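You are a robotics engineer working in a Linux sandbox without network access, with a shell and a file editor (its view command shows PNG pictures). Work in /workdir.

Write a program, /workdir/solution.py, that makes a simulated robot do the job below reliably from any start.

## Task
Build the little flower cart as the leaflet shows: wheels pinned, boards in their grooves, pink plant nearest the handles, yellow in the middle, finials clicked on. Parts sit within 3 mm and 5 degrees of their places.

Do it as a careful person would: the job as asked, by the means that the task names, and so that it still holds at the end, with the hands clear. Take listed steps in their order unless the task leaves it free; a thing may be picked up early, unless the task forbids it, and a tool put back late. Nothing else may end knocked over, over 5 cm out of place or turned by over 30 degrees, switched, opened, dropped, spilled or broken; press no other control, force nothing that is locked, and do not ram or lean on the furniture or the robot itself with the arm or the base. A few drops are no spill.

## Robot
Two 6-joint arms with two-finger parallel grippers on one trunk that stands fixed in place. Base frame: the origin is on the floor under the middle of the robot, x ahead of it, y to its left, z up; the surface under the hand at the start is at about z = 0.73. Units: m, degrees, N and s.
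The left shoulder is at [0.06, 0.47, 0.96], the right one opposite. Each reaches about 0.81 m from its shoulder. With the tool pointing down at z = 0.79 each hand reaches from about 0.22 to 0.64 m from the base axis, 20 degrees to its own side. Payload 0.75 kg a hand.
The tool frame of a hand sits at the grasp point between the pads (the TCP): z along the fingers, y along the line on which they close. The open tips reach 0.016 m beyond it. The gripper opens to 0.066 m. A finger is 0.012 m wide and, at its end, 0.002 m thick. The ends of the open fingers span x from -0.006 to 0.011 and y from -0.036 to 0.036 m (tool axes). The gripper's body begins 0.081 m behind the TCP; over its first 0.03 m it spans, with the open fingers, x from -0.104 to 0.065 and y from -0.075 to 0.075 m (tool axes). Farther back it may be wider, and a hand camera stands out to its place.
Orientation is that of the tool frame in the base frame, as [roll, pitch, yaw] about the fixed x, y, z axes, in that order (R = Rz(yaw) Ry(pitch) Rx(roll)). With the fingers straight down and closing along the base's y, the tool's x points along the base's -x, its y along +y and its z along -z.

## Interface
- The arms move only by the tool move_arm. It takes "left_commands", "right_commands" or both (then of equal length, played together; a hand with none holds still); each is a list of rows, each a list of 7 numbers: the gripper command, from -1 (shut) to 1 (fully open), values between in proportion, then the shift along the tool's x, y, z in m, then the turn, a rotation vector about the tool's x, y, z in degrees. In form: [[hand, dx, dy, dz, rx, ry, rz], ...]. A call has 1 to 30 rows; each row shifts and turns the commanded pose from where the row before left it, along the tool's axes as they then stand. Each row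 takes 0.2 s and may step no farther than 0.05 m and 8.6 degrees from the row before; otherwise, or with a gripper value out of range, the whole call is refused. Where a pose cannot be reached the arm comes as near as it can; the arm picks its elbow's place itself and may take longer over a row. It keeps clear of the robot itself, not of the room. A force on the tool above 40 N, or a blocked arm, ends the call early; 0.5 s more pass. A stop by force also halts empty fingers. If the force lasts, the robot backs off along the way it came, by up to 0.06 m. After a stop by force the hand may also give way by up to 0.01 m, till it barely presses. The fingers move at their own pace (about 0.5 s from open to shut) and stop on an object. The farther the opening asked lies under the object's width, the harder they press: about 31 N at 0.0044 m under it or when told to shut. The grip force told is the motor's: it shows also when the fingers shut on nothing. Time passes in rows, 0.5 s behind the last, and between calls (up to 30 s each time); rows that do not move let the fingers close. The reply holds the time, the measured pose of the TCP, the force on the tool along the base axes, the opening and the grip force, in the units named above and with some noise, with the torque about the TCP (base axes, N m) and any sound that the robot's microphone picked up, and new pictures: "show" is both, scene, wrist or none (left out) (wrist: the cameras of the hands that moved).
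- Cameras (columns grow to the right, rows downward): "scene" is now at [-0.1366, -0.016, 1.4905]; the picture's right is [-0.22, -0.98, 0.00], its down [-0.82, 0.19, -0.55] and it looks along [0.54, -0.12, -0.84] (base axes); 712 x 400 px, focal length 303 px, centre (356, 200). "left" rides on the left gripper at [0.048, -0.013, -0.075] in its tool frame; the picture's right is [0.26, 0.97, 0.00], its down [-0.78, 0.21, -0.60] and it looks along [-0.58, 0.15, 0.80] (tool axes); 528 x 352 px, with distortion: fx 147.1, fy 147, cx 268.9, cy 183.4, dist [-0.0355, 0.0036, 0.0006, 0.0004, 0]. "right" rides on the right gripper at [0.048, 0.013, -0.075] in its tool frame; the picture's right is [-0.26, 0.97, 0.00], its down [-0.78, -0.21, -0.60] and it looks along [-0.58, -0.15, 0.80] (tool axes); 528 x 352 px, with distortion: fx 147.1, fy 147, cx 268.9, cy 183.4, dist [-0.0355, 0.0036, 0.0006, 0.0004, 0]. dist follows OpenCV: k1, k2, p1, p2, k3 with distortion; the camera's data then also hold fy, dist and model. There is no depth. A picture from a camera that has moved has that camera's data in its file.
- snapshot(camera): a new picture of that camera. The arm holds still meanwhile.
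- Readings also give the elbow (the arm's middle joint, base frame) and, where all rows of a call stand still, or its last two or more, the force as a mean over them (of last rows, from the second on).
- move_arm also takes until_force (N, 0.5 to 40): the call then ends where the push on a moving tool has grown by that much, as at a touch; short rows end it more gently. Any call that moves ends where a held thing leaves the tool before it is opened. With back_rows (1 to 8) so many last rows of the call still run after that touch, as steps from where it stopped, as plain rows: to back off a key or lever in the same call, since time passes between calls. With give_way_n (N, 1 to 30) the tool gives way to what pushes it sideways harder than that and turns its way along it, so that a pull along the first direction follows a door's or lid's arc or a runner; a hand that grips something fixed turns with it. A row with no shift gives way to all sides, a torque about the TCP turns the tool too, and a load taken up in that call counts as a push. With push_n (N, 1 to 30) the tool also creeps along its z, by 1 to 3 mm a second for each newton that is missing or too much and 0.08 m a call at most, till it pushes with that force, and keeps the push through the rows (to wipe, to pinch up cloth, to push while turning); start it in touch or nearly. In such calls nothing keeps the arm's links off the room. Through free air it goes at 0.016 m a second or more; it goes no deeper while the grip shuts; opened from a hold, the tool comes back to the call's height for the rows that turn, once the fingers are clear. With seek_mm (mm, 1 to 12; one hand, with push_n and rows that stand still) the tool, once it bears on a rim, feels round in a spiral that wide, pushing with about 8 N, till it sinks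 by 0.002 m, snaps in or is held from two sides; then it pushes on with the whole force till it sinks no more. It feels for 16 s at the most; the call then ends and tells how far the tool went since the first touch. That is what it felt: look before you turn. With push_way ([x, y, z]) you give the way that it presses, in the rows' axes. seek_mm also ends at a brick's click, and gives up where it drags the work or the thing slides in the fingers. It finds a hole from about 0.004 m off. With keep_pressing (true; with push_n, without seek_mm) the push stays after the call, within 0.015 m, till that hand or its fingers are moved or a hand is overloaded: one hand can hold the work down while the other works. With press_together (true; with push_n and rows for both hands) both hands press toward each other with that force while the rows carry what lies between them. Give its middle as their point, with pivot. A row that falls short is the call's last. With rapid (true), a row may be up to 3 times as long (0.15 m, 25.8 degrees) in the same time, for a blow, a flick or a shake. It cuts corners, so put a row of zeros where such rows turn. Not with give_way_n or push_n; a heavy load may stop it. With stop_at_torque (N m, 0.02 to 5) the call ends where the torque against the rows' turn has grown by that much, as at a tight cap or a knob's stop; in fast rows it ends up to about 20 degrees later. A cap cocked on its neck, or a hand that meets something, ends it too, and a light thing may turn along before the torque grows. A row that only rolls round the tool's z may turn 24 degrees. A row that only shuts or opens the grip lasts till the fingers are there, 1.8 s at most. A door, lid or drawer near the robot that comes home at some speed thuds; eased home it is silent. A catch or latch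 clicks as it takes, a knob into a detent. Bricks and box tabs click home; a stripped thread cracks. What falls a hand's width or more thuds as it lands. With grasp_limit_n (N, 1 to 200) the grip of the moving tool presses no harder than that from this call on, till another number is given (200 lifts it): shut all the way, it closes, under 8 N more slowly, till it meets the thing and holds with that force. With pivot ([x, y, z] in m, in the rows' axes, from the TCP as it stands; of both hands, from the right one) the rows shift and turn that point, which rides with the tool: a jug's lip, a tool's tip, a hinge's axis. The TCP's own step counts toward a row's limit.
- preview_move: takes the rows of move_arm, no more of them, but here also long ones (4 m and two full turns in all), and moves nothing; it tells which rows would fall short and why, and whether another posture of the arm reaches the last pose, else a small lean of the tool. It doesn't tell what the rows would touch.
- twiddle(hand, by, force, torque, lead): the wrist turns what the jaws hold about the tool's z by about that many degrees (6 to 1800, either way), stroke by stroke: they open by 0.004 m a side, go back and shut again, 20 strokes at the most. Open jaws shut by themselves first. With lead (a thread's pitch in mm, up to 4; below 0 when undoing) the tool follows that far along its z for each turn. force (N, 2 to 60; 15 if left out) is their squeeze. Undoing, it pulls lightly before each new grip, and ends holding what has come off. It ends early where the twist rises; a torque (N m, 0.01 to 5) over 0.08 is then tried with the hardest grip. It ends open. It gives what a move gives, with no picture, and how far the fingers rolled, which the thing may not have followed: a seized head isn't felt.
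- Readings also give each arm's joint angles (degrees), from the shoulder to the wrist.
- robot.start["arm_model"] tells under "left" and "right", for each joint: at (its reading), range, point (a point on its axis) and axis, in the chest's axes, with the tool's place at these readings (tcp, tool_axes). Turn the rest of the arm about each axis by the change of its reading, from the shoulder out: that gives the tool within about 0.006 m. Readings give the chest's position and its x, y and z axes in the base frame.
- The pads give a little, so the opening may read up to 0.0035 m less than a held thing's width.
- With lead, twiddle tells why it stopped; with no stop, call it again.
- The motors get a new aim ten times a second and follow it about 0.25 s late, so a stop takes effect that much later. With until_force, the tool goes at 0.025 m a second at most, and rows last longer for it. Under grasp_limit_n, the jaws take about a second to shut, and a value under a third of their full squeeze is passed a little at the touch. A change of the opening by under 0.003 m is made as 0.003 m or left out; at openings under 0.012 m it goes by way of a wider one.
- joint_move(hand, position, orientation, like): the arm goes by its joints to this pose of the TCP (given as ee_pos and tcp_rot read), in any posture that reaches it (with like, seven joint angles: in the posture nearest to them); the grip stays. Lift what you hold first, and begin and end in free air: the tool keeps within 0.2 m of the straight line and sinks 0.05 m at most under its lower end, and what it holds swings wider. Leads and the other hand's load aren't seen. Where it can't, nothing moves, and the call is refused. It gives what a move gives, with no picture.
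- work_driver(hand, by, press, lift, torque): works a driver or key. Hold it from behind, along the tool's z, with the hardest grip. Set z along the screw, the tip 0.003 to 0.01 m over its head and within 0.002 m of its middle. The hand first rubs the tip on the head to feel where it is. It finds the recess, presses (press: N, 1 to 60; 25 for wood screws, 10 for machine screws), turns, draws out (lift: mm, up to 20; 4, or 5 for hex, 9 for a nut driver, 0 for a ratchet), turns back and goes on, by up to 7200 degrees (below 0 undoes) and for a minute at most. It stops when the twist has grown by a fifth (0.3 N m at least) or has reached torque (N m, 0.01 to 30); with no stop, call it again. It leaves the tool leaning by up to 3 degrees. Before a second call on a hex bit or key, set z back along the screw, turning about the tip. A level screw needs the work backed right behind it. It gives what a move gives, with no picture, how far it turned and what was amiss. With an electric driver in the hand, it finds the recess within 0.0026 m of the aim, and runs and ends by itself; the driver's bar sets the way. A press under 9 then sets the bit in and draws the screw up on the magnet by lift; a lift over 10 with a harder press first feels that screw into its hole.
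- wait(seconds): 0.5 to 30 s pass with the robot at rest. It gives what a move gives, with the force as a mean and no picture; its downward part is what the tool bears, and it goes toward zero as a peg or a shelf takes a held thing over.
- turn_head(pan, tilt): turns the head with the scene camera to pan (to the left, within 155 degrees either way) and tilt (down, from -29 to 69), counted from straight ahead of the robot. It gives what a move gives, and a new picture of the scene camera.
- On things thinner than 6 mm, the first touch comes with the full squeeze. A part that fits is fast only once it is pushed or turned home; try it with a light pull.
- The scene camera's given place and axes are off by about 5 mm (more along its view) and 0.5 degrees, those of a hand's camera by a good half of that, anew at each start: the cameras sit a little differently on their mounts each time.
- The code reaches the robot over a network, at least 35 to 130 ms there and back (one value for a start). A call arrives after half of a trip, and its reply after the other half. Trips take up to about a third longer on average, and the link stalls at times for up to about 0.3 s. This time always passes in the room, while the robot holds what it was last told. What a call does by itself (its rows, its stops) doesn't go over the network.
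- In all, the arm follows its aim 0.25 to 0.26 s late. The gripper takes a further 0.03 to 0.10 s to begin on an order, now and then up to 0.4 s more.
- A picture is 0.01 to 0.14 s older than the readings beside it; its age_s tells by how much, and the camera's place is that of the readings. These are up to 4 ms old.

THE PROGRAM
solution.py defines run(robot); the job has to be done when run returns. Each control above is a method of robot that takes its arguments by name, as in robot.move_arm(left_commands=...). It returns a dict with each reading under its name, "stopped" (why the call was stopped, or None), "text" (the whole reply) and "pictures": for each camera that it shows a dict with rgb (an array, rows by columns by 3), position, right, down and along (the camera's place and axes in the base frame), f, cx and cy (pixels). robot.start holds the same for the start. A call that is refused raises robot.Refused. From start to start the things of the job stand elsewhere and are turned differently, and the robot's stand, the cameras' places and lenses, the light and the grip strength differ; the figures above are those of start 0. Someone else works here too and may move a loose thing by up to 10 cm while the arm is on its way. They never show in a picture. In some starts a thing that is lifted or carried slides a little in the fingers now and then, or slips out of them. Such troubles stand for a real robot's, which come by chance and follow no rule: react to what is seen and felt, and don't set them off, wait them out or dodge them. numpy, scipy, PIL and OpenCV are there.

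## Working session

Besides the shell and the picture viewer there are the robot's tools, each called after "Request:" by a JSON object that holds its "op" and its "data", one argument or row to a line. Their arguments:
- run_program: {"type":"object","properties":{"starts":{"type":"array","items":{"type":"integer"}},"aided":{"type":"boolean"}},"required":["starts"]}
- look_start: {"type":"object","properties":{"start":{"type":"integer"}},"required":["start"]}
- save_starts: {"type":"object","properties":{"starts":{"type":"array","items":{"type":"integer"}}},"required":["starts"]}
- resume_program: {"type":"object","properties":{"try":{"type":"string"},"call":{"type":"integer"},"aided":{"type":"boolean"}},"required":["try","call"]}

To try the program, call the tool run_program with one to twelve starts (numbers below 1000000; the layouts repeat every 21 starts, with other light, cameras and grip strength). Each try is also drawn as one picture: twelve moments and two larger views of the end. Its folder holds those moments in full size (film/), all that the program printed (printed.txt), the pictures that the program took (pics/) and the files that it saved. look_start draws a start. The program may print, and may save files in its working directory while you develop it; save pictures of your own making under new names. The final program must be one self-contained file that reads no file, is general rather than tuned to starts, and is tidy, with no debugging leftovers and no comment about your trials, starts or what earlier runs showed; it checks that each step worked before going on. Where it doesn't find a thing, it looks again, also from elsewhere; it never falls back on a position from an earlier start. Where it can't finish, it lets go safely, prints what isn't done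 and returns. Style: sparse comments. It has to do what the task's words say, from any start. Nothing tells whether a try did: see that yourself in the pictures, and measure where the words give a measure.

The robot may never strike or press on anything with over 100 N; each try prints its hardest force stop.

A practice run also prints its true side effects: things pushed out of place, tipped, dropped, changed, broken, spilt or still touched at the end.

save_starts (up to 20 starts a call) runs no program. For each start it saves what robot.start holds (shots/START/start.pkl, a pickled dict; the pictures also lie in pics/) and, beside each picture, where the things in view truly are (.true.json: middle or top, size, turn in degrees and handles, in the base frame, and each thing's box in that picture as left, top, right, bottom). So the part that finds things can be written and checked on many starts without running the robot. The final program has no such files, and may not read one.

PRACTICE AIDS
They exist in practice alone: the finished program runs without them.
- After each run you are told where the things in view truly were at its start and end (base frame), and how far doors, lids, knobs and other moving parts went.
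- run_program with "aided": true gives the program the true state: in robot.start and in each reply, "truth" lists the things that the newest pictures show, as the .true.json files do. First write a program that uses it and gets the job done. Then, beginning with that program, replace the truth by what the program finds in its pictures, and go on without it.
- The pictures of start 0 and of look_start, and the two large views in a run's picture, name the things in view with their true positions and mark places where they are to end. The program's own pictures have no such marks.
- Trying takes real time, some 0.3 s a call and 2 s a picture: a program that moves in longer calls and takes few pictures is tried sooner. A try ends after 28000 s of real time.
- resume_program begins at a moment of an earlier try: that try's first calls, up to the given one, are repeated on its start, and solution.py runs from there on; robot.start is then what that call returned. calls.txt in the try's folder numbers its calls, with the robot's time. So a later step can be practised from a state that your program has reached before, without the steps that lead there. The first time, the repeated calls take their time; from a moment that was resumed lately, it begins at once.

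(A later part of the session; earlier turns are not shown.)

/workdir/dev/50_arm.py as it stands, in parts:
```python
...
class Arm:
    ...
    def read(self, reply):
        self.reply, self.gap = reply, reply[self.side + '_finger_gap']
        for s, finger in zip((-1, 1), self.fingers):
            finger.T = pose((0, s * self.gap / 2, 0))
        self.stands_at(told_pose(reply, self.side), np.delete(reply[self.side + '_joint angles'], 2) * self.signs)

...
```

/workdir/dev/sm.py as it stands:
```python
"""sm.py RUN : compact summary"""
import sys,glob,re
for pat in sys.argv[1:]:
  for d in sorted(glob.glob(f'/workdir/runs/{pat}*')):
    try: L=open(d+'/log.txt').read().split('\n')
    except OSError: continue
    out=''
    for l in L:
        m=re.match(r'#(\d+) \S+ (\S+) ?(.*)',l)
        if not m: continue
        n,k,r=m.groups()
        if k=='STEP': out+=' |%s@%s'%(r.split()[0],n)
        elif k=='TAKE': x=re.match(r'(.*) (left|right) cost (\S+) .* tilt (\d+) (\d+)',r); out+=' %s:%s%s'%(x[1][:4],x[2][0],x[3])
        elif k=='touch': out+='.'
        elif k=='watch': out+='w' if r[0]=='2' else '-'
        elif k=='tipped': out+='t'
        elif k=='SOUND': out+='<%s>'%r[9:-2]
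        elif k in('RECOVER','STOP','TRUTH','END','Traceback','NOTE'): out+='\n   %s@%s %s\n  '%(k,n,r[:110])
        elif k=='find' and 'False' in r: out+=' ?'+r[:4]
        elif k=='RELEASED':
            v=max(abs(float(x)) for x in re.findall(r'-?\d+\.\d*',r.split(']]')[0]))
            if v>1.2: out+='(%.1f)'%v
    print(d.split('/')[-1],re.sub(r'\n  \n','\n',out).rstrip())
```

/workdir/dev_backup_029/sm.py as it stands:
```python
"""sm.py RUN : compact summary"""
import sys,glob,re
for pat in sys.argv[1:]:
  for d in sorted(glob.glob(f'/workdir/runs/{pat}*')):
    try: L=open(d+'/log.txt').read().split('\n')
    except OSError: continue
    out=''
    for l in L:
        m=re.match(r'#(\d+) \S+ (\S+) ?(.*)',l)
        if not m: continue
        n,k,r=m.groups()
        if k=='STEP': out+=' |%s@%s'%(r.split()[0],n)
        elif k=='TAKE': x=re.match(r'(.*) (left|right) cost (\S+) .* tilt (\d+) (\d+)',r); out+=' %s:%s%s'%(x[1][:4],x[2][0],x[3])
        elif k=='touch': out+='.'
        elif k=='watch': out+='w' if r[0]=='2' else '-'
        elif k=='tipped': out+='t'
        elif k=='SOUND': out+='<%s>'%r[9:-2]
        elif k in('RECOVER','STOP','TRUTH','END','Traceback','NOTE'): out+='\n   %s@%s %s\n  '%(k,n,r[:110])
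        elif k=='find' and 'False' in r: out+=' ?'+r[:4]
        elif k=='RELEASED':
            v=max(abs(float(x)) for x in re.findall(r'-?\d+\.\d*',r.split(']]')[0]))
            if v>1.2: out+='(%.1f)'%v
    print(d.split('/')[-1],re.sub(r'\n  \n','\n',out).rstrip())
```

Request:
{"op": "run_program", "data": {
  "starts": [3,5,8,9,10,12,14,16,18,19],
  "aided": true
}}

```text
start 3: the program ran to its end; ended at 2497 s after 1831 calls; force stops 0; side effects: none; picture: runs/031_start3/film.png
truly, at the start (base frame, m): cart chassis middle [0.363, 0.062, 0.777], turned 80.0 degrees; side board middle [0.346, 0.33, 0.755], turned -82.0 degrees; side board middle [0.395, 0.337, 0.755], turned -82.0 degrees; tail board middle [0.445, 0.344, 0.755], turned -82.0 degrees; cart wheel middle [0.621, -0.067, 0.782], turned -91.0 degrees; linch pin middle [0.563, -0.173, 0.736], turned -98.0 degrees; canopy pole middle [0.618, -0.177, 0.813], turned -91.0 degrees; cart wheel middle [0.681, -0.068, 0.782], turned -91.0 degrees; linch pin middle [0.515, -0.28, 0.736], turned -179.0 degrees; canopy pole middle [0.678, -0.178, 0.813], turned -91.0 degrees; striped canopy middle [0.591, 0.26, 0.754], turned -104.0 degrees; pink potted plant middle [0.474, -0.136, 0.766], turned 13.0 degrees; yellow potted plant middle [0.386, -0.362, 0.766], turned -170.0 degrees; purple potted plant middle [0.443, -0.217, 0.766], turned -78.0 degrees; ball finial middle [0.506, 0.491, 0.739], turned 143.0 degrees; ball finial middle [0.523, -0.013, 0.739], turned 106.0 degrees
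truly, at the end (base frame, m): cart chassis middle [0.356, 0.019, 0.777], turned -89.0 degrees; side board middle [0.314, -0.002, 0.805], turned -89.0 degrees; side board middle [0.398, -0.001, 0.805], turned -89.0 degrees; tail board middle [0.355, 0.088, 0.805], turned 1.0 degrees; cart wheel middle [0.418, -0.041, 0.768], turned 91.0 degrees; linch pin middle [0.437, -0.041, 0.774], turned -142.0 degrees; cart wheel middle [0.296, -0.043, 0.768], turned 91.0 degrees; linch pin middle [0.276, -0.043, 0.774], turned 43.0 degrees; canopy pole middle [0.358, -0.111, 0.863], turned -72.0 degrees; striped canopy middle [0.357, -0.002, 0.907], turned -89.0 degrees; pink potted plant middle [0.354, 0.052, 0.822], turned -34.0 degrees; yellow potted plant middle [0.356, -0.002, 0.822], turned -138.0 degrees; purple potted plant middle [0.357, -0.054, 0.822], turned -64.0 degrees; ball finial middle [0.355, 0.108, 0.944], turned 87.0 degrees; ball finial middle [0.359, -0.111, 0.944], turned 130.0 degrees; flower dish middle [0.475, -0.55, 0.738], turned -90.0 degrees
Trouble with fitting a wheel: right arm: stopped in row 19 (right hand): the held thing left the tool; the commanded pose is now the measured one
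Trouble with fitting a canopy: left arm: stopped in row 1 (left hand): the held thing left the tool; the commanded pose is now the measured one
Trouble with fitting a canopy: left arm: stopped in row 1 (left hand): the held thing left the tool; the commanded pose is now the measured one
The flower cart is built.

start 5: the program ran to its end; ended at 530 s after 356 calls; force stops 0; side effects: none; picture: runs/031_start5/film.png
truly, at the start (base frame, m): cart chassis middle [0.515, 0.126, 0.777], turned -90.0 degrees; side board middle [0.357, 0.44, 0.755], turned -118.0 degrees; side board middle [0.401, 0.416, 0.755], turned -118.0 degrees; tail board middle [0.445, 0.393, 0.755], turned -118.0 degrees; cart wheel middle [0.6, -0.107, 0.782], turned -98.0 degrees; linch pin middle [0.422, -0.125, 0.736], turned -10.0 degrees; canopy pole middle [0.584, -0.216, 0.813], turned -98.0 degrees; cart wheel middle [0.659, -0.115, 0.782], turned -98.0 degrees; canopy pole middle [0.644, -0.224, 0.813], turned -98.0 degrees; striped canopy middle [0.67, 0.285, 0.754], turned -90.0 degrees; pink potted plant middle [0.317, 0.018, 0.766], turned -172.0 degrees; yellow potted plant middle [0.342, -0.186, 0.766], turned 174.0 degrees; purple potted plant middle [0.339, 0.132, 0.766], turned 156.0 degrees; ball finial middle [0.763, 0.444, 0.739], turned 165.0 degrees; drip pan middle [0.45, -0.745, 0.736], turned -90.0 degrees; candelabra foot middle [0.505, -0.615, 0.789], turned -90.0 degrees
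truly, at the end (base frame, m): cart chassis middle [0.346, 0.019, 0.777], turned -90.0 degrees; side board middle [0.357, 0.44, 0.755], turned -118.0 degrees; side board middle [0.401, 0.416, 0.755], turned -118.0 degrees; tail board middle [0.445, 0.393, 0.755], turned -118.0 degrees; cart wheel middle [0.407, -0.041, 0.768], turned -90.0 degrees; linch pin middle [0.422, -0.125, 0.736], turned -10.0 degrees; canopy pole middle [0.6, -0.202, 0.813], turned -108.0 degrees; cart wheel middle [0.695, -0.115, 0.782], turned -105.0 degrees; canopy pole middle [0.657, -0.221, 0.813], turned -107.0 degrees; striped canopy middle [0.67, 0.285, 0.754], turned -90.0 degrees; pink potted plant middle [0.316, 0.259, 0.766], turned -152.0 degrees; yellow potted plant middle [0.342, -0.186, 0.766], turned 174.0 degrees; purple potted plant middle [0.316, -0.28, 0.766], turned 63.0 degrees; ball finial middle [0.544, 0.399, 0.739], turned -176.0 degrees; board rack middle [0.401, 0.416, 0.739], turned -118.0 degrees; flower dish middle [0.475, -0.45, 0.738], turned -90.0 degrees
Trouble with fitting a wheel: missed the wheel
Trouble with fitting a wheel: missed the wheel
Trouble with fitting a wheel: no hand can get at the wheel
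Trouble with fitting a wheel: no hand can get at the wheel
Trouble with fitting a wheel: no hand can get at the wheel
Trouble with fitting a wheel: no hand can get at the wheel
Trouble with fitting a wheel: no hand can get at the wheel
Trouble with fitting a wheel: no hand can get at the wheel
Trouble with fitting a wheel: no hand can get at the wheel
Trouble with fitting a wheel: no hand can get at the wheel
Trouble with fitting a wheel: no hand can get at the wheel
Trouble with fitting a wheel: no hand can get at the wheel
Not done: fitting a wheel, fitting a linch pin, fitting a linch pin, fitting a tail board, fitting a side board, fitting a side board, fitting a pink plant, fitting a yellow plant, fitting a purple plant, fitting a pole, fitting a pole, fitting a canopy, fitting a finial, fitting a finial, clicking the finials on, the last check

start 8: the program ran to its end; ended at 1899 s after 1555 calls; force stops 0; side effects: none; picture: runs/031_start8/film.png
truly, at the start (base frame, m): cart chassis middle [0.453, 0.061, 0.777], turned 34.0 degrees; side board middle [0.51, 0.381, 0.755], turned -94.0 degrees; side board middle [0.56, 0.378, 0.755], turned -94.0 degrees; tail board middle [0.61, 0.375, 0.755], turned -94.0 degrees; cart wheel middle [0.585, -0.164, 0.782], turned -85.0 degrees; canopy pole middle [0.595, -0.273, 0.813], turned -85.0 degrees; cart wheel middle [0.645, -0.158, 0.782], turned -85.0 degrees; canopy pole middle [0.655, -0.268, 0.813], turned -85.0 degrees; striped canopy middle [0.712, 0.172, 0.754], turned -90.0 degrees; pink potted plant middle [0.51, -0.242, 0.766], turned 177.0 degrees; yellow potted plant middle [0.516, -0.36, 0.766], turned -127.0 degrees; purple potted plant middle [0.404, -0.315,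 0.766], turned -61.0 degrees; ball finial middle [0.367, 0.395, 0.739], turned 101.0 degrees; ball finial middle [0.403, 0.351, 0.739], turned 92.0 degrees; drip pan middle [0.5, -0.795, 0.736], turned -90.0 degrees; candelabra foot middle [0.555, -0.665, 0.789], turned -90.0 degrees
truly, at the end (base frame, m): cart chassis middle [0.364, 0.027, 0.777], turned -86.0 degrees; side board middle [0.323, 0.004, 0.805], turned -86.0 degrees; side board middle [0.407, 0.01, 0.805], turned -86.0 degrees; tail board middle [0.36, 0.096, 0.805], turned 4.0 degrees; cart wheel middle [0.429, -0.03, 0.768], turned -86.0 degrees; canopy pole middle [0.372, -0.102, 0.863], turned -56.0 degrees; cart wheel middle [0.306, -0.038, 0.768], turned -86.0 degrees; linch pin middle [0.449, -0.028, 0.774], turned 74.0 degrees; canopy pole middle [0.359, 0.116, 0.863], turned -41.0 degrees; striped canopy middle [0.366, 0.007, 0.907], turned -86.0 degrees; pink potted plant middle [0.361, 0.059, 0.822], turned -151.0 degrees; yellow potted plant middle [0.365, 0.007, 0.822], turned -84.0 degrees; purple potted plant middle [0.368, -0.046, 0.822], turned -28.0 degrees; ball finial middle [0.359, 0.116, 0.944], turned 150.0 degrees; ball finial middle [0.373, -0.102, 0.944], turned 148.0 degrees; flower dish middle [0.525, -0.5, 0.738], turned -90.0 degrees
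The flower cart is built.

start 9: the program ran to its end; ended at 1692 s after 833 calls; force stops 0; side effects: none; picture: runs/031_start9/film.png
truly, at the start (base frame, m): cart chassis middle [0.419, 0.096, 0.777], turned 11.0 degrees; side board middle [0.465, 0.334, 0.755], turned -92.0 degrees; side board middle [0.515, 0.332, 0.755], turned -92.0 degrees; tail board middle [0.565, 0.33, 0.755], turned -92.0 degrees; cart wheel middle [0.555, -0.2, 0.782], turned -90.0 degrees; linch pin middle [0.389, -0.145, 0.736], turned 168.0 degrees; canopy pole middle [0.555, -0.31, 0.813], turned -90.0 degrees; cart wheel middle [0.615, -0.2, 0.782], turned -90.0 degrees; canopy pole middle [0.615, -0.31, 0.813], turned -90.0 degrees; striped canopy middle [0.67, 0.185, 0.754], turned -90.0 degrees; pink potted plant middle [0.35, -0.387, 0.766], turned -105.0 degrees; yellow potted plant middle [0.45, -0.152, 0.766], turned -151.0 degrees; purple potted plant middle [0.3, -0.233, 0.766], turned -175.0 degrees; ball finial middle [0.325, 0.277, 0.739], turned -113.0 degrees; ball finial middle [0.66, 0.417, 0.739], turned 133.0 degrees; wheel rack middle [0.585, -0.245, 0.743], turned -90.0 degrees
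truly, at the end (base frame, m): cart chassis middle [0.353, 0.025, 0.777], turned -95.0 degrees; side board middle [0.465, 0.334, 0.755], turned -92.0 degrees; side board middle [0.515, 0.332, 0.755], turned -92.0 degrees; tail board middle [0.565, 0.33, 0.755], turned -92.0 degrees; cart wheel middle [0.41, -0.041, 0.768], turned -95.0 degrees; linch pin middle [0.389, -0.145, 0.736], turned 168.0 degrees; canopy pole middle [0.557, -0.309, 0.813], turned -92.0 degrees; cart wheel middle [0.286, -0.029, 0.769], turned -95.0 degrees; canopy pole middle [0.617, -0.311, 0.813], turned -92.0 degrees; striped canopy middle [0.67, 0.185, 0.754], turned -90.0 degrees; pink potted plant middle [0.35, -0.387, 0.766], turned -105.0 degrees; yellow potted plant middle [0.45, -0.152, 0.766], turned -151.0 degrees; purple potted plant middle [0.3, -0.233, 0.766], turned -175.0 degrees; ball finial middle [0.325, 0.277, 0.739], turned -113.0 degrees; ball finial middle [0.66, 0.417, 0.739], turned 133.0 degrees; flower dish middle [0.475, -0.55, 0.738], turned -90.0 degrees
Trouble with fitting a wheel: the wheel sticks
Trouble with fitting a linch pin: the linch pin is not to be seen
Trouble with fitting a linch pin: the linch pin is not to be seen
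Trouble with fitting a linch pin: the linch pin is not where it was
Trouble with fitting a linch pin: the linch pin is not to be seen
Not done: fitting a linch pin, fitting a linch pin, fitting a tail board, fitting a side board, fitting a side board, fitting a pink plant, fitting a yellow plant, fitting a purple plant, fitting a pole, fitting a pole, fitting a canopy, fitting a finial, fitting a finial, clicking the finials on, the last check

start 10: the program ran to its end; ended at 1537 s after 1289 calls; force stops 0; side effects: none; picture: runs/031_start10/film.png
truly, at the start (base frame, m): cart chassis middle [0.554, 0.035, 0.777], turned -92.0 degrees; side board middle [0.493, 0.299, 0.755], turned -87.0 degrees; side board middle [0.543, 0.301, 0.755], turned -87.0 degrees; tail board middle [0.592, 0.304, 0.755], turned -87.0 degrees; cart wheel middle [0.593, -0.225, 0.782], turned -102.0 degrees; canopy pole middle [0.57, -0.332, 0.813], turned -102.0 degrees; cart wheel middle [0.652, -0.238, 0.782], turned -102.0 degrees; canopy pole middle [0.628, -0.345, 0.813], turned -102.0 degrees; striped canopy middle [0.72, 0.185, 0.754], turned -90.0 degrees; pink potted plant middle [0.371, -0.079, 0.766], turned 89.0 degrees; yellow potted plant middle [0.353, -0.186, 0.766], turned 82.0 degrees; purple potted plant middle [0.493, -0.296, 0.766], turned 130.0 degrees; ball finial middle [0.492, 0.482, 0.739], turned 101.0 degrees; ball finial middle [0.313, 0.11, 0.739], turned -128.0 degrees; board rack middle [0.543, 0.301, 0.739], turned -87.0 degrees
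truly, at the end (base frame, m): cart chassis middle [0.349, 0.021, 0.777], turned -90.0 degrees; side board middle [0.307, 0.0, 0.805], turned -90.0 degrees; side board middle [0.39, 0.0, 0.805], turned -90.0 degrees; tail board middle [0.348, 0.09, 0.805], turned 1.0 degrees; cart wheel middle [0.411, -0.04, 0.768], turned -90.0 degrees; linch pin middle [0.268, -0.041, 0.774], turned -50.0 degrees; canopy pole middle [0.349, -0.109, 0.863], turned -70.0 degrees; cart wheel middle [0.287, -0.04, 0.769], turned 90.0 degrees; linch pin middle [0.43, -0.04, 0.774], turned 80.0 degrees; canopy pole middle [0.348, 0.109, 0.863], turned -41.0 degrees; striped canopy middle [0.72, 0.185, 0.754], turned -90.0 degrees; pink potted plant middle [0.349, 0.053, 0.822], turned 160.0 degrees; yellow potted plant middle [0.349, 0.0, 0.822], turned 84.0 degrees; purple potted plant middle [0.349, -0.054, 0.822], turned 171.0 degrees; ball finial middle [0.492, 0.482, 0.739], turned 101.0 degrees; ball finial middle [0.318, 0.236, 0.739], turned -100.0 degrees
Trouble with bringing the chassis within reach: the chassis is not where it was
Trouble with fitting a canopy: no hand can get at the canopy
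Trouble with fitting a canopy: no hand can get at the canopy
Trouble with fitting a canopy: no hand can get at the canopy
Trouble with fitting a canopy: no hand can get at the canopy
Trouble with fitting a canopy: no hand can get at the canopy
Trouble with fitting a canopy: no hand can get at the canopy
Trouble with fitting a canopy: no hand can get at the canopy
Trouble with fitting a canopy: no hand can get at the canopy
Trouble with fitting a canopy: no hand can get at the canopy
Trouble with fitting a canopy: no hand can get at the canopy
Trouble with fitting a canopy: no hand can get at the canopy
Trouble with fitting a canopy: no hand can get at the canopy
Not done: fitting a canopy, fitting a finial, fitting a finial, clicking the finials on, the last check

start 12: the program ran to its end; ended at 2248 s after 1715 calls; force stops 0; side effects: none; picture: runs/031_start12/film.png
truly, at the start (base frame, m): cart chassis middle [0.523, 0.073, 0.777], turned 10.0 degrees; side board middle [0.439, 0.323, 0.755], turned -79.0 degrees; side board middle [0.488, 0.333, 0.755], turned -79.0 degrees; tail board middle [0.538, 0.342, 0.755], turned -79.0 degrees; cart wheel middle [0.568, -0.127, 0.782], turned -123.0 degrees; linch pin middle [0.535, -0.178, 0.756], turned -123.0 degrees; canopy pole middle [0.509, -0.22, 0.813], turned -123.0 degrees; cart wheel middle [0.618, -0.159, 0.782], turned -123.0 degrees; canopy pole middle [0.559, -0.252, 0.813], turned -123.0 degrees; striped canopy middle [0.732, 0.336, 0.754], turned 17.0 degrees; pink potted plant middle [0.495, -0.329, 0.766], turned 5.0 degrees; yellow potted plant middle [0.387, -0.268, 0.766], turned 22.0 degrees; purple potted plant middle [0.427, -0.171, 0.766], turned 59.0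 degrees; ball finial middle [0.299, 0.383, 0.739], turned -133.0 degrees; wheel rack middle [0.569, -0.181, 0.743], turned -123.0 degrees; board rack middle [0.488, 0.333, 0.739], turned -79.0 degrees
truly, at the end (base frame, m): cart chassis middle [0.349, 0.022, 0.777], turned -90.0 degrees; side board middle [0.307, 0.002, 0.805], turned -90.0 degrees; side board middle [0.391, 0.002, 0.805], turned -90.0 degrees; tail board middle [0.348, 0.092, 0.805], turned 1.0 degrees; cart wheel middle [0.412, -0.038, 0.768], turned -90.0 degrees; linch pin middle [0.268, -0.039, 0.774], turned -50.0 degrees; canopy pole middle [0.35, -0.107, 0.863], turned -100.0 degrees; cart wheel middle [0.288, -0.039, 0.769], turned -90.0 degrees; linch pin middle [0.43, -0.038, 0.774], turned 38.0 degrees; striped canopy middle [0.349, 0.002, 0.907], turned -90.0 degrees; pink potted plant middle [0.349, 0.055, 0.822], turned 18.0 degrees; yellow potted plant middle [0.35, 0.002, 0.822], turned 8.0 degrees; purple potted plant middle [0.35, -0.051, 0.822], turned 71.0 degrees; ball finial middle [0.348, 0.11, 0.944], turned 159.0 degrees; ball finial middle [0.35, -0.107, 0.944], turned 53.0 degrees; flower dish middle [0.475, -0.5, 0.738], turned -90.0 degrees
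Trouble with fitting a yellow plant: the yellow plant is not where it was
The flower cart is built.

start 14: the program ran to its end; ended at 2268 s after 1062 calls; force stops 0; side effects: none; picture: runs/031_start14/film.png
truly, at the start (base frame, m): cart chassis middle [0.515, 0.026, 0.777], turned -90.0 degrees; side board middle [0.442, 0.334, 0.755], turned -108.0 degrees; side board middle [0.49, 0.319, 0.755], turned -108.0 degrees; tail board middle [0.537, 0.304, 0.755], turned -108.0 degrees; cart wheel middle [0.53, -0.217, 0.782], turned -94.0 degrees; linch pin middle [0.388, -0.18, 0.736], turned -177.0 degrees; canopy pole middle [0.522, -0.327, 0.813], turned -94.0 degrees; cart wheel middle [0.589, -0.221, 0.782], turned -94.0 degrees; canopy pole middle [0.582, -0.33, 0.813], turned -94.0 degrees; striped canopy middle [0.67, 0.185, 0.754], turned -90.0 degrees; pink potted plant middle [0.324, 0.011, 0.766], turned -64.0 degrees; yellow potted plant middle [0.387, -0.434, 0.766], turned 176.0 degrees; purple potted plant middle [0.336, -0.115, 0.766], turned -62.0 degrees; ball finial middle [0.639, 0.515, 0.739], turned -143.0 degrees; ball finial middle [0.321, 0.089, 0.739], turned 133.0 degrees; board rack middle [0.49, 0.319, 0.739], turned -108.0 degrees
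truly, at the end (base frame, m): cart chassis middle [0.354, 0.024, 0.777], turned -91.0 degrees; side board middle [0.442, 0.334, 0.755], turned -108.0 degrees; side board middle [0.49, 0.319, 0.755], turned -108.0 degrees; tail board middle [0.537, 0.304, 0.755], turned -108.0 degrees; cart wheel middle [0.415, -0.037, 0.768], turned -91.0 degrees; linch pin middle [0.388, -0.18, 0.736], turned -177.0 degrees; canopy pole middle [0.523, -0.326, 0.813], turned -94.0 degrees; cart wheel middle [0.292, -0.036, 0.769], turned -90.0 degrees; linch pin middle [0.674, -0.155, 0.736], turned 170.0 degrees; canopy pole middle [0.583, -0.33, 0.813], turned -94.0 degrees; striped canopy middle [0.67, 0.185, 0.754], turned -90.0 degrees; pink potted plant middle [0.322, -0.259, 0.766], turned -87.0 degrees; yellow potted plant middle [0.387, -0.434, 0.766], turned 176.0 degrees; purple potted plant middle [0.421, -0.239, 0.766], turned -80.0 degrees; ball finial middle [0.326, 0.247, 0.739], turned 64.0 degrees; flower dish middle [0.475, -0.55, 0.738], turned -90.0 degrees
Trouble with fitting a linch pin: the linch pin is not where it was
Trouble with fitting a linch pin: the linch pin is not where it was
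Trouble with fitting a linch pin: the linch pin is not where it was
Trouble with fitting a linch pin: the linch pin is not to be seen
Trouble with fitting a linch pin: the linch pin is not to be seen
Trouble with fitting a linch pin: the linch pin is not where it was
Not done: fitting a linch pin, fitting a linch pin, fitting a tail board, fitting a side board, fitting a side board, fitting a pink plant, fitting a yellow plant, fitting a purple plant, fitting a pole, fitting a pole, fitting a canopy, fitting a finial, fitting a finial, clicking the finials on, the last check

start 16: the program ran to its end; ended at 506 s after 363 calls; force stops 0; side effects: none; picture: runs/031_start16/film.png
truly, at the start (base frame, m): cart chassis middle [0.362, -0.071, 0.777], turned -80.0 degrees; side board middle [0.428, 0.364, 0.755], turned -88.0 degrees; side board middle [0.478, 0.366, 0.755], turned -88.0 degrees; tail board middle [0.528, 0.368, 0.755], turned -88.0 degrees; cart wheel middle [0.525, -0.234, 0.782], turned -81.0 degrees; linch pin middle [0.534, -0.293, 0.756], turned -81.0 degrees; canopy pole middle [0.542, -0.343, 0.813], turned -81.0 degrees; cart wheel middle [0.584, -0.225, 0.782], turned -81.0 degrees; linch pin middle [0.693, -0.229, 0.736], turned -158.0 degrees; canopy pole middle [0.601, -0.333, 0.813], turned -81.0 degrees; striped canopy middle [0.656, 0.207, 0.754], turned -89.0 degrees; pink potted plant middle [0.391, -0.446, 0.766], turned -96.0 degrees; yellow potted plant middle [0.447, -0.319, 0.766], turned -62.0 degrees; purple potted plant middle [0.31, -0.279, 0.766], turned 113.0 degrees; ball finial middle [0.57, 0.169, 0.739], turned 18.0 degrees; ball finial middle [0.476, 0.115, 0.739], turned -64.0 degrees
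truly, at the end (base frame, m): cart chassis middle [0.349, 0.022, 0.777], turned -90.0 degrees; side board middle [0.428, 0.364, 0.755], turned -88.0 degrees; side board middle [0.478, 0.366, 0.755], turned -88.0 degrees; tail board middle [0.528, 0.368, 0.755], turned -88.0 degrees; cart wheel middle [0.41, -0.039, 0.768], turned -90.0 degrees; linch pin middle [0.268, -0.039, 0.774], turned -50.0 degrees; canopy pole middle [0.543, -0.343, 0.813], turned -81.0 degrees; cart wheel middle [0.288, -0.038, 0.769], turned -90.0 degrees; linch pin middle [0.693, -0.229, 0.736], turned -158.0 degrees; canopy pole middle [0.602, -0.333, 0.813], turned -81.0 degrees; striped canopy middle [0.656, 0.207, 0.754], turned -89.0 degrees; pink potted plant middle [0.391, -0.446, 0.766], turned -96.0 degrees; yellow potted plant middle [0.447, -0.319, 0.766], turned -62.0 degrees; purple potted plant middle [0.31, -0.279, 0.766], turned 113.0 degrees; ball finial middle [0.476, 0.115, 0.739], turned -64.0 degrees; flower dish middle [0.475, -0.55, 0.738], turned -90.0 degrees
Trouble with fitting a linch pin: no hand can get at the linch pin
Trouble with fitting a linch pin: no hand can get at the linch pin
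Trouble with fitting a linch pin: no hand can get at the linch pin
Trouble with fitting a linch pin: no hand can get at the linch pin
Trouble with fitting a linch pin: no hand can get at the linch pin
Trouble with fitting a linch pin: no hand can get at the linch pin
Trouble with fitting a linch pin: no hand can get at the linch pin
Trouble with fitting a linch pin: no hand can get at the linch pin
Trouble with fitting a linch pin: no hand can get at the linch pin
Trouble with fitting a linch pin: no hand can get at the linch pin
Trouble with fitting a linch pin: no hand can get at the linch pin
Trouble with fitting a linch pin: no hand can get at the linch pin
Not done: fitting a linch pin, fitting a tail board, fitting a side board, fitting a side board, fitting a pink plant, fitting a yellow plant, fitting a purple plant, fitting a pole, fitting a pole, fitting a canopy, fitting a finial, fitting a finial, clicking the finials on, the last check

start 18: the program ran to its end; ended at 1873 s after 1457 calls; force stops 0; side effects: none; picture: runs/031_start18/film.png
truly, at the start (base frame, m): cart chassis middle [0.394, 0.005, 0.777], turned -96.0 degrees; side board middle [0.435, 0.279, 0.755], turned -92.0 degrees; side board middle [0.485, 0.277, 0.755], turned -92.0 degrees; tail board middle [0.535, 0.275, 0.755], turned -92.0 degrees; cart wheel middle [0.56, -0.189, 0.782], turned -58.0 degrees; canopy pole middle [0.617, -0.282, 0.813], turned -58.0 degrees; cart wheel middle [0.611, -0.157, 0.782], turned -58.0 degrees; canopy pole middle [0.668, -0.251, 0.813], turned -58.0 degrees; striped canopy middle [0.681, 0.393, 0.754], turned 73.0 degrees; pink potted plant middle [0.427, -0.217, 0.766], turned 169.0 degrees; yellow potted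 plant middle [0.348, -0.337, 0.766], turned 77.0 degrees; purple potted plant middle [0.475, -0.367, 0.766], turned 169.0 degrees; ball finial middle [0.529, 0.482, 0.739], turned -98.0 degrees; ball finial middle [0.367, 0.188, 0.739], turned -161.0 degrees; wheel rack middle [0.609, -0.211, 0.743], turned -58.0 degrees; column sleeve middle [0.545, -0.435, 0.757], turned -90.0 degrees
truly, at the end (base frame, m): cart chassis middle [0.347, 0.02, 0.777], turned -89.0 degrees; side board middle [0.306, -0.002, 0.805], turned -89.0 degrees; side board middle [0.39, -0.001, 0.805], turned -89.0 degrees; tail board middle [0.346, 0.089, 0.805], turned 1.0 degrees; cart wheel middle [0.409, -0.04, 0.768], turned 91.0 degrees; linch pin middle [0.267, -0.042, 0.774], turned -45.0 degrees; canopy pole middle [0.35, -0.11, 0.863], turned -28.0 degrees; cart wheel middle [0.287, -0.042, 0.768], turned 91.0 degrees; linch pin middle [0.429, -0.04, 0.774], turned 91.0 degrees; striped canopy middle [0.348, -0.001, 0.907], turned -89.0 degrees; pink potted plant middle [0.347, 0.052, 0.822], turned 160.0 degrees; yellow potted plant middle [0.348, -0.001, 0.822], turned 111.0 degrees; purple potted plant middle [0.349, -0.055, 0.822], turned -151.0 degrees; ball finial middle [0.35, -0.11, 0.944], turned 48.0 degrees; ball finial middle [0.346, 0.108, 0.944], turned 159.0 degrees; flower dish middle [0.475, -0.55, 0.738], turned -90.0 degrees
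Trouble with fitting a purple plant: the purple plant is not where it was
The flower cart is built.

start 19: the program ran to its end; ended at 1801 s after 1377 calls; force stops 0; side effects: none; picture: runs/031_start19/film.png
truly, at the start (base frame, m): cart chassis middle [0.411, 0.082, 0.777], turned 33.0 degrees; side board middle [0.423, 0.367, 0.755], turned -99.0 degrees; side board middle [0.473, 0.359, 0.755], turned -99.0 degrees; tail board middle [0.522, 0.351, 0.755], turned -99.0 degrees; cart wheel middle [0.548, -0.211, 0.782], turned -93.0 degrees; canopy pole middle [0.541, -0.32, 0.813], turned -93.0 degrees; cart wheel middle [0.608, -0.214, 0.782], turned -93.0 degrees; canopy pole middle [0.601, -0.324, 0.813], turned -93.0 degrees; striped canopy middle [0.67, 0.185, 0.754], turned -90.0 degrees; pink potted plant middle [0.341, -0.248, 0.766], turned -172.0 degrees; yellow potted plant middle [0.345, -0.313, 0.766], turned 88.0 degrees; purple potted plant middle [0.378, -0.156, 0.766], turned 85.0 degrees; ball finial middle [0.722, 0.381, 0.739], turned 152.0 degrees; board rack middle [0.473, 0.359, 0.739], turned -99.0 degrees; wheel rack middle [0.575, -0.257, 0.743], turned -93.0 degrees
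truly, at the end (base frame, m): cart chassis middle [0.347, 0.024, 0.777], turned -90.0 degrees; side board middle [0.305, 0.003, 0.805], turned -90.0 degrees; side board middle [0.39, 0.004, 0.805], turned -89.0 degrees; tail board middle [0.347, 0.093, 0.805], turned 1.0 degrees; cart wheel middle [0.409, -0.036, 0.768], turned -90.0 degrees; linch pin middle [0.268, -0.037, 0.774], turned 14.0 degrees; canopy pole middle [0.347, 0.112, 0.863], turned -78.0 degrees; cart wheel middle [0.286, -0.037, 0.768], turned -90.0 degrees; linch pin middle [0.429, -0.036, 0.774], turned -139.0 degrees; canopy pole middle [0.514, -0.391, 0.735], turned -84.0 degrees; striped canopy middle [0.67, 0.185, 0.754], turned -90.0 degrees; pink potted plant middle [0.347, 0.056, 0.822], turned 145.0 degrees; yellow potted plant middle [0.347, 0.004, 0.822], turned 119.0 degrees; purple potted plant middle [0.349, -0.049, 0.822], turned 94.0 degrees; flower dish middle [0.475, -0.55, 0.738], turned -90.0 degrees; leaflet middle [0.423, 0.791, 0.863], turned 180.0 degrees
Trouble with fitting a pole: no hand can get at the pole
Trouble with fitting a pole: no hand can get at the pole
Trouble with fitting a pole: no hand can get at the pole
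Trouble with fitting a pole: no hand can get at the pole
Trouble with fitting a pole: no hand can get at the pole
Trouble with fitting a pole: no hand can get at the pole
Trouble with fitting a pole: no hand can get at the pole
Trouble with fitting a pole: no hand can get at the pole
Trouble with fitting a pole: no hand can get at the pole
Trouble with fitting a pole: no hand can get at the pole
Trouble with fitting a pole: no hand can get at the pole
Trouble with fitting a pole: no hand can get at the pole
Not done: fitting a pole, fitting a canopy, fitting a finial, fitting a finial, clicking the finials on, the last check
```

```bash
cd /workdir && python - <<'E'
import re
s=open('dev/sm.py').read()
s=s.replace("elif k in('RECOVER','STOP','TRUTH','END','Traceback','NOTE'): out+='\\n   %s@%s %s\\n  '%(k,n,r[:110])","""elif k=='TRUTH' and (int(n)<45 or 'leaflet' in r) or k=='STOP' and 'left the tool' in r: pass
        elif k=='END': out+=' END%s@%s'%(r.split()[0],n)
        elif k in('RECOVER','STOP','TRUTH','Traceback','NOTE'):
            r=r.replace('the held thing left the tool; the commanded pose is now the measured one','SLIP')
            out+=' *' if r==last else '\\n   %s@%s %s'%(k[:3],n,r[:80])+' ::'; last=r""").replace("    out=''","    out=last=''").replace("out+=' ?'+r[:4]","out+='?'")
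open('dev/sm.py','w').write(s)
E
python dev/sm.py 031 | cut -c1-500
```

```text
031_start10  |0@0 |1@42 pink:r0.0
   TRU@47 cart chassis [510.,79.,777.] -97.0 :: fini:l0.1 chas:l1.1
   REC@133 the chassis is not where it was :: chas:l0.4 |2@191 whee:r0.2... |3@256 whee:r1.0w... |4@335 linc:r0.6w.. |5@415 linc:r3.6w.. |6@521 tail:l0.7w.... |7@643 side:l0.2w.... |8@762 side:l0.3w.... |9@880 pink:r0.5w.. |10@952 yell:r0.0-.. |11@1005 purp:r0.0w.. |12@1077 pole:r0.8w.. |13@1164 pole:r0.0w.. |14@1240
   REC@1241 no hand can get at the canopy :: * * * * * * * * * * END14@1289
031_start12  |0@0 |1@40 purp:r0.0 chas:l0.7 |2@145 whee:r0.2w... |3@227 whee:r1.0w... |4@304 linc:r0.7w.. |5@403 linc:r3.7 linc:r5.7w.. |6@532 tail:l0.7w.... |7@650 side:l0.1w.... |8@770 side:l0.2w..... |9@916 pink:r0.3w.. |10@1003 yell:r0.0
   TRU@1021 yellow potted plant [330.,-268.,766.] 27.0 ::
   REC@1021 the yellow plant is not where it was :: yell:r0.1w.. |11@1112 purp:r0.0w.. |12@1181 pole:r0.9w... |13@1294 pole:r0.0w.. |14@1376 cano:l1.3w.. |15@1449 fini:l1.7w.. |16@1520 fini:l3.5wt...... |17@1643<snap><snap> |18@1693 END19@1715
031_start14  |0@0? |1@40 pink:r0.0 purp:r0.0 fini:l0.0 chas:l1.1 |2@217? whee:r0.2w... |3@299? whee:r0.2w... |4@376????????????????????????? linc:r0.5
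   REC@514 the linch pin is not where it was ::??????????????? linc:r0.5 *??????????????? linc:r0.5 *??????????????????????????
   REC@840 the linch pin is not to be seen ::??????????????????????????? *???????????????? linc:r0.5 END4@1062
031_start16  |0@0 |1@37 chas:r0.2 |2@75 whee:r0.2w... |3@151 whee:r0.2w... |4@227?? linc:r0.4w.. |5@314
   REC@315 no hand can get at the linch pin :: * * * * * * * * * * END5@363
031_start18  |0@0 |1@42 chas:l0.2 |2@85 whee:r0.3w... |3@170 whee:r1.4w... |4@246 linc:r0.5w.. |5@318 linc:r3.2w.. |6@397 tail:l0.7w.... |7@519 side:l0.2w.... |8@640 side:l0.3w.... |9@788 pink:r0.3w.. |10@864 yell:r0.0-.. |11@920 purp:r0.0
   TRU@927 purple potted plant [476.,-422.,766.] 168.0 ::
   REC@927 the purple plant is not where it was ::? purp:r0.0w.. |12@1010 pole:r0.8w.. |13@1085 pole:r0.2w.. |14@1164 cano:l1.7w.. |15@1240 fini:l1.9w.. |16@1316 fini:l2.1w. |17@1378<snap><snap> |18@1436 END19@1457
031_start19  |0@0 |1@40 purp:r0.0 chas:l0.1 chas:r0.3 |2@184 whee:r0.2... |3@242 whee:r0.5.... |4@305??????? linc:r2.2 linc:r4.3w.. linc:r0.9w.. |5@542 pole:r0.2
   TRU@593 canopy pole [514.,-391.,735.] -84.0 :: linc:r5.4w.. |6@668? tail:l0.7w.... |7@780 side:l0.2w.... |8@890 side:l0.3w..... |9@1013? pink:r0.4w.. |10@1086 yell:r0.0w.. |11@1172 purp:r0.0w.. |12@1240 pole:r0.9w.. |13@1328
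   REC@1329 no hand can get at the pole :: * * * * * * * * * * END13@1377
031_start3  |0@0 |1@40 pink:r0.0 chas:l0.1 chas:r0.3 |2@193 whee:r2.6
   TRU@217 cart wheel [690.,-74.,782.] -96.0 ::... |3@252 whee:r8.4 whee:r0.0<thud>
   REC@310 right arm: stopped in row 19 (right hand): SLIP ::
   TRU@318 cart wheel [288.,-228.,767.] 72.0 :: whee:r0.0w... |4@397?????????? linc:r4.3w.. linc:r0.7w.. |5@635 linc:r6.4w.. |6@699 tail:l0.7w.... |7@832 side:l0.1w.... |8@943 side:l0.2w.... |9@1070 pink:r0.5w.. |10@1149 yell:r0.0w.. |11@1221 purp:r0.0w.. |12@1292 pole:r0.8w.. |13@1373 pole:r0.9w.. |14@1450 cano:l0.5
   REC@1476 left arm: stopped in row 1 (left hand): SLIP :: cano:l0.5 * cano:l0.4w... |15@1602 fini:l1.9w.. |16@1683 fini:r3.9w.. |17@1749<snap><snap> |18@1810 END19@1831
031_start5  |0@0 |1@39 pink:l0.0 purp:r1.2 chas:l0.1 |2@183 whee:r1.7... |3@244 whee:r5.8
   REC@263 missed the wheel :: whee:r6.2 *
   TRU@302 cart wheel [695.,-115.,782.] -105.0 ::
   REC@317 no hand can get at the wheel :: * * * * * * * * END3@356
031_start8  |0@0 |1@38 chas:l0.2 chas:r0.3 |2@140 whee:r0.6... |3@206 whee:r2.4w.... |4@294 linc:r0.5w.. |5@369 linc:r4.8w.. |6@443 tail:l0.7w.... |7@580 side:l0.2w.... |8@701 side:l0.4w..... |9@864 pink:r0.2w. |10@930 yell:r0.0w.. |11@998 purp:r0.0w.. |12@1067 pole:r0.8w.. |13@1144 pole:r0.2w.. |14@1221 cano:l4.1
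   TRU@1258 striped canopy [664.,136.,754.] -79.0 :: cano:l2.2w.. |15@1324 fini:l1.7w.. |16@1404 fini:l1.7w.. |17@1471<snap><snap> |18@1533 END19@1555
031_start9  |0@0 |1@42 chas:l0.4 |2@98 whee:r0.1.........
   REC@186 the wheel sticks ::... |3@235 whee:r0.5.... |4@296??????????????????????????????
   REC@493 the linch pin is not to be seen ::??????????????????????? *????????????? linc:r0.8
   REC@697 the linch pin is not where it was ::?????????????????????? END4@833
```

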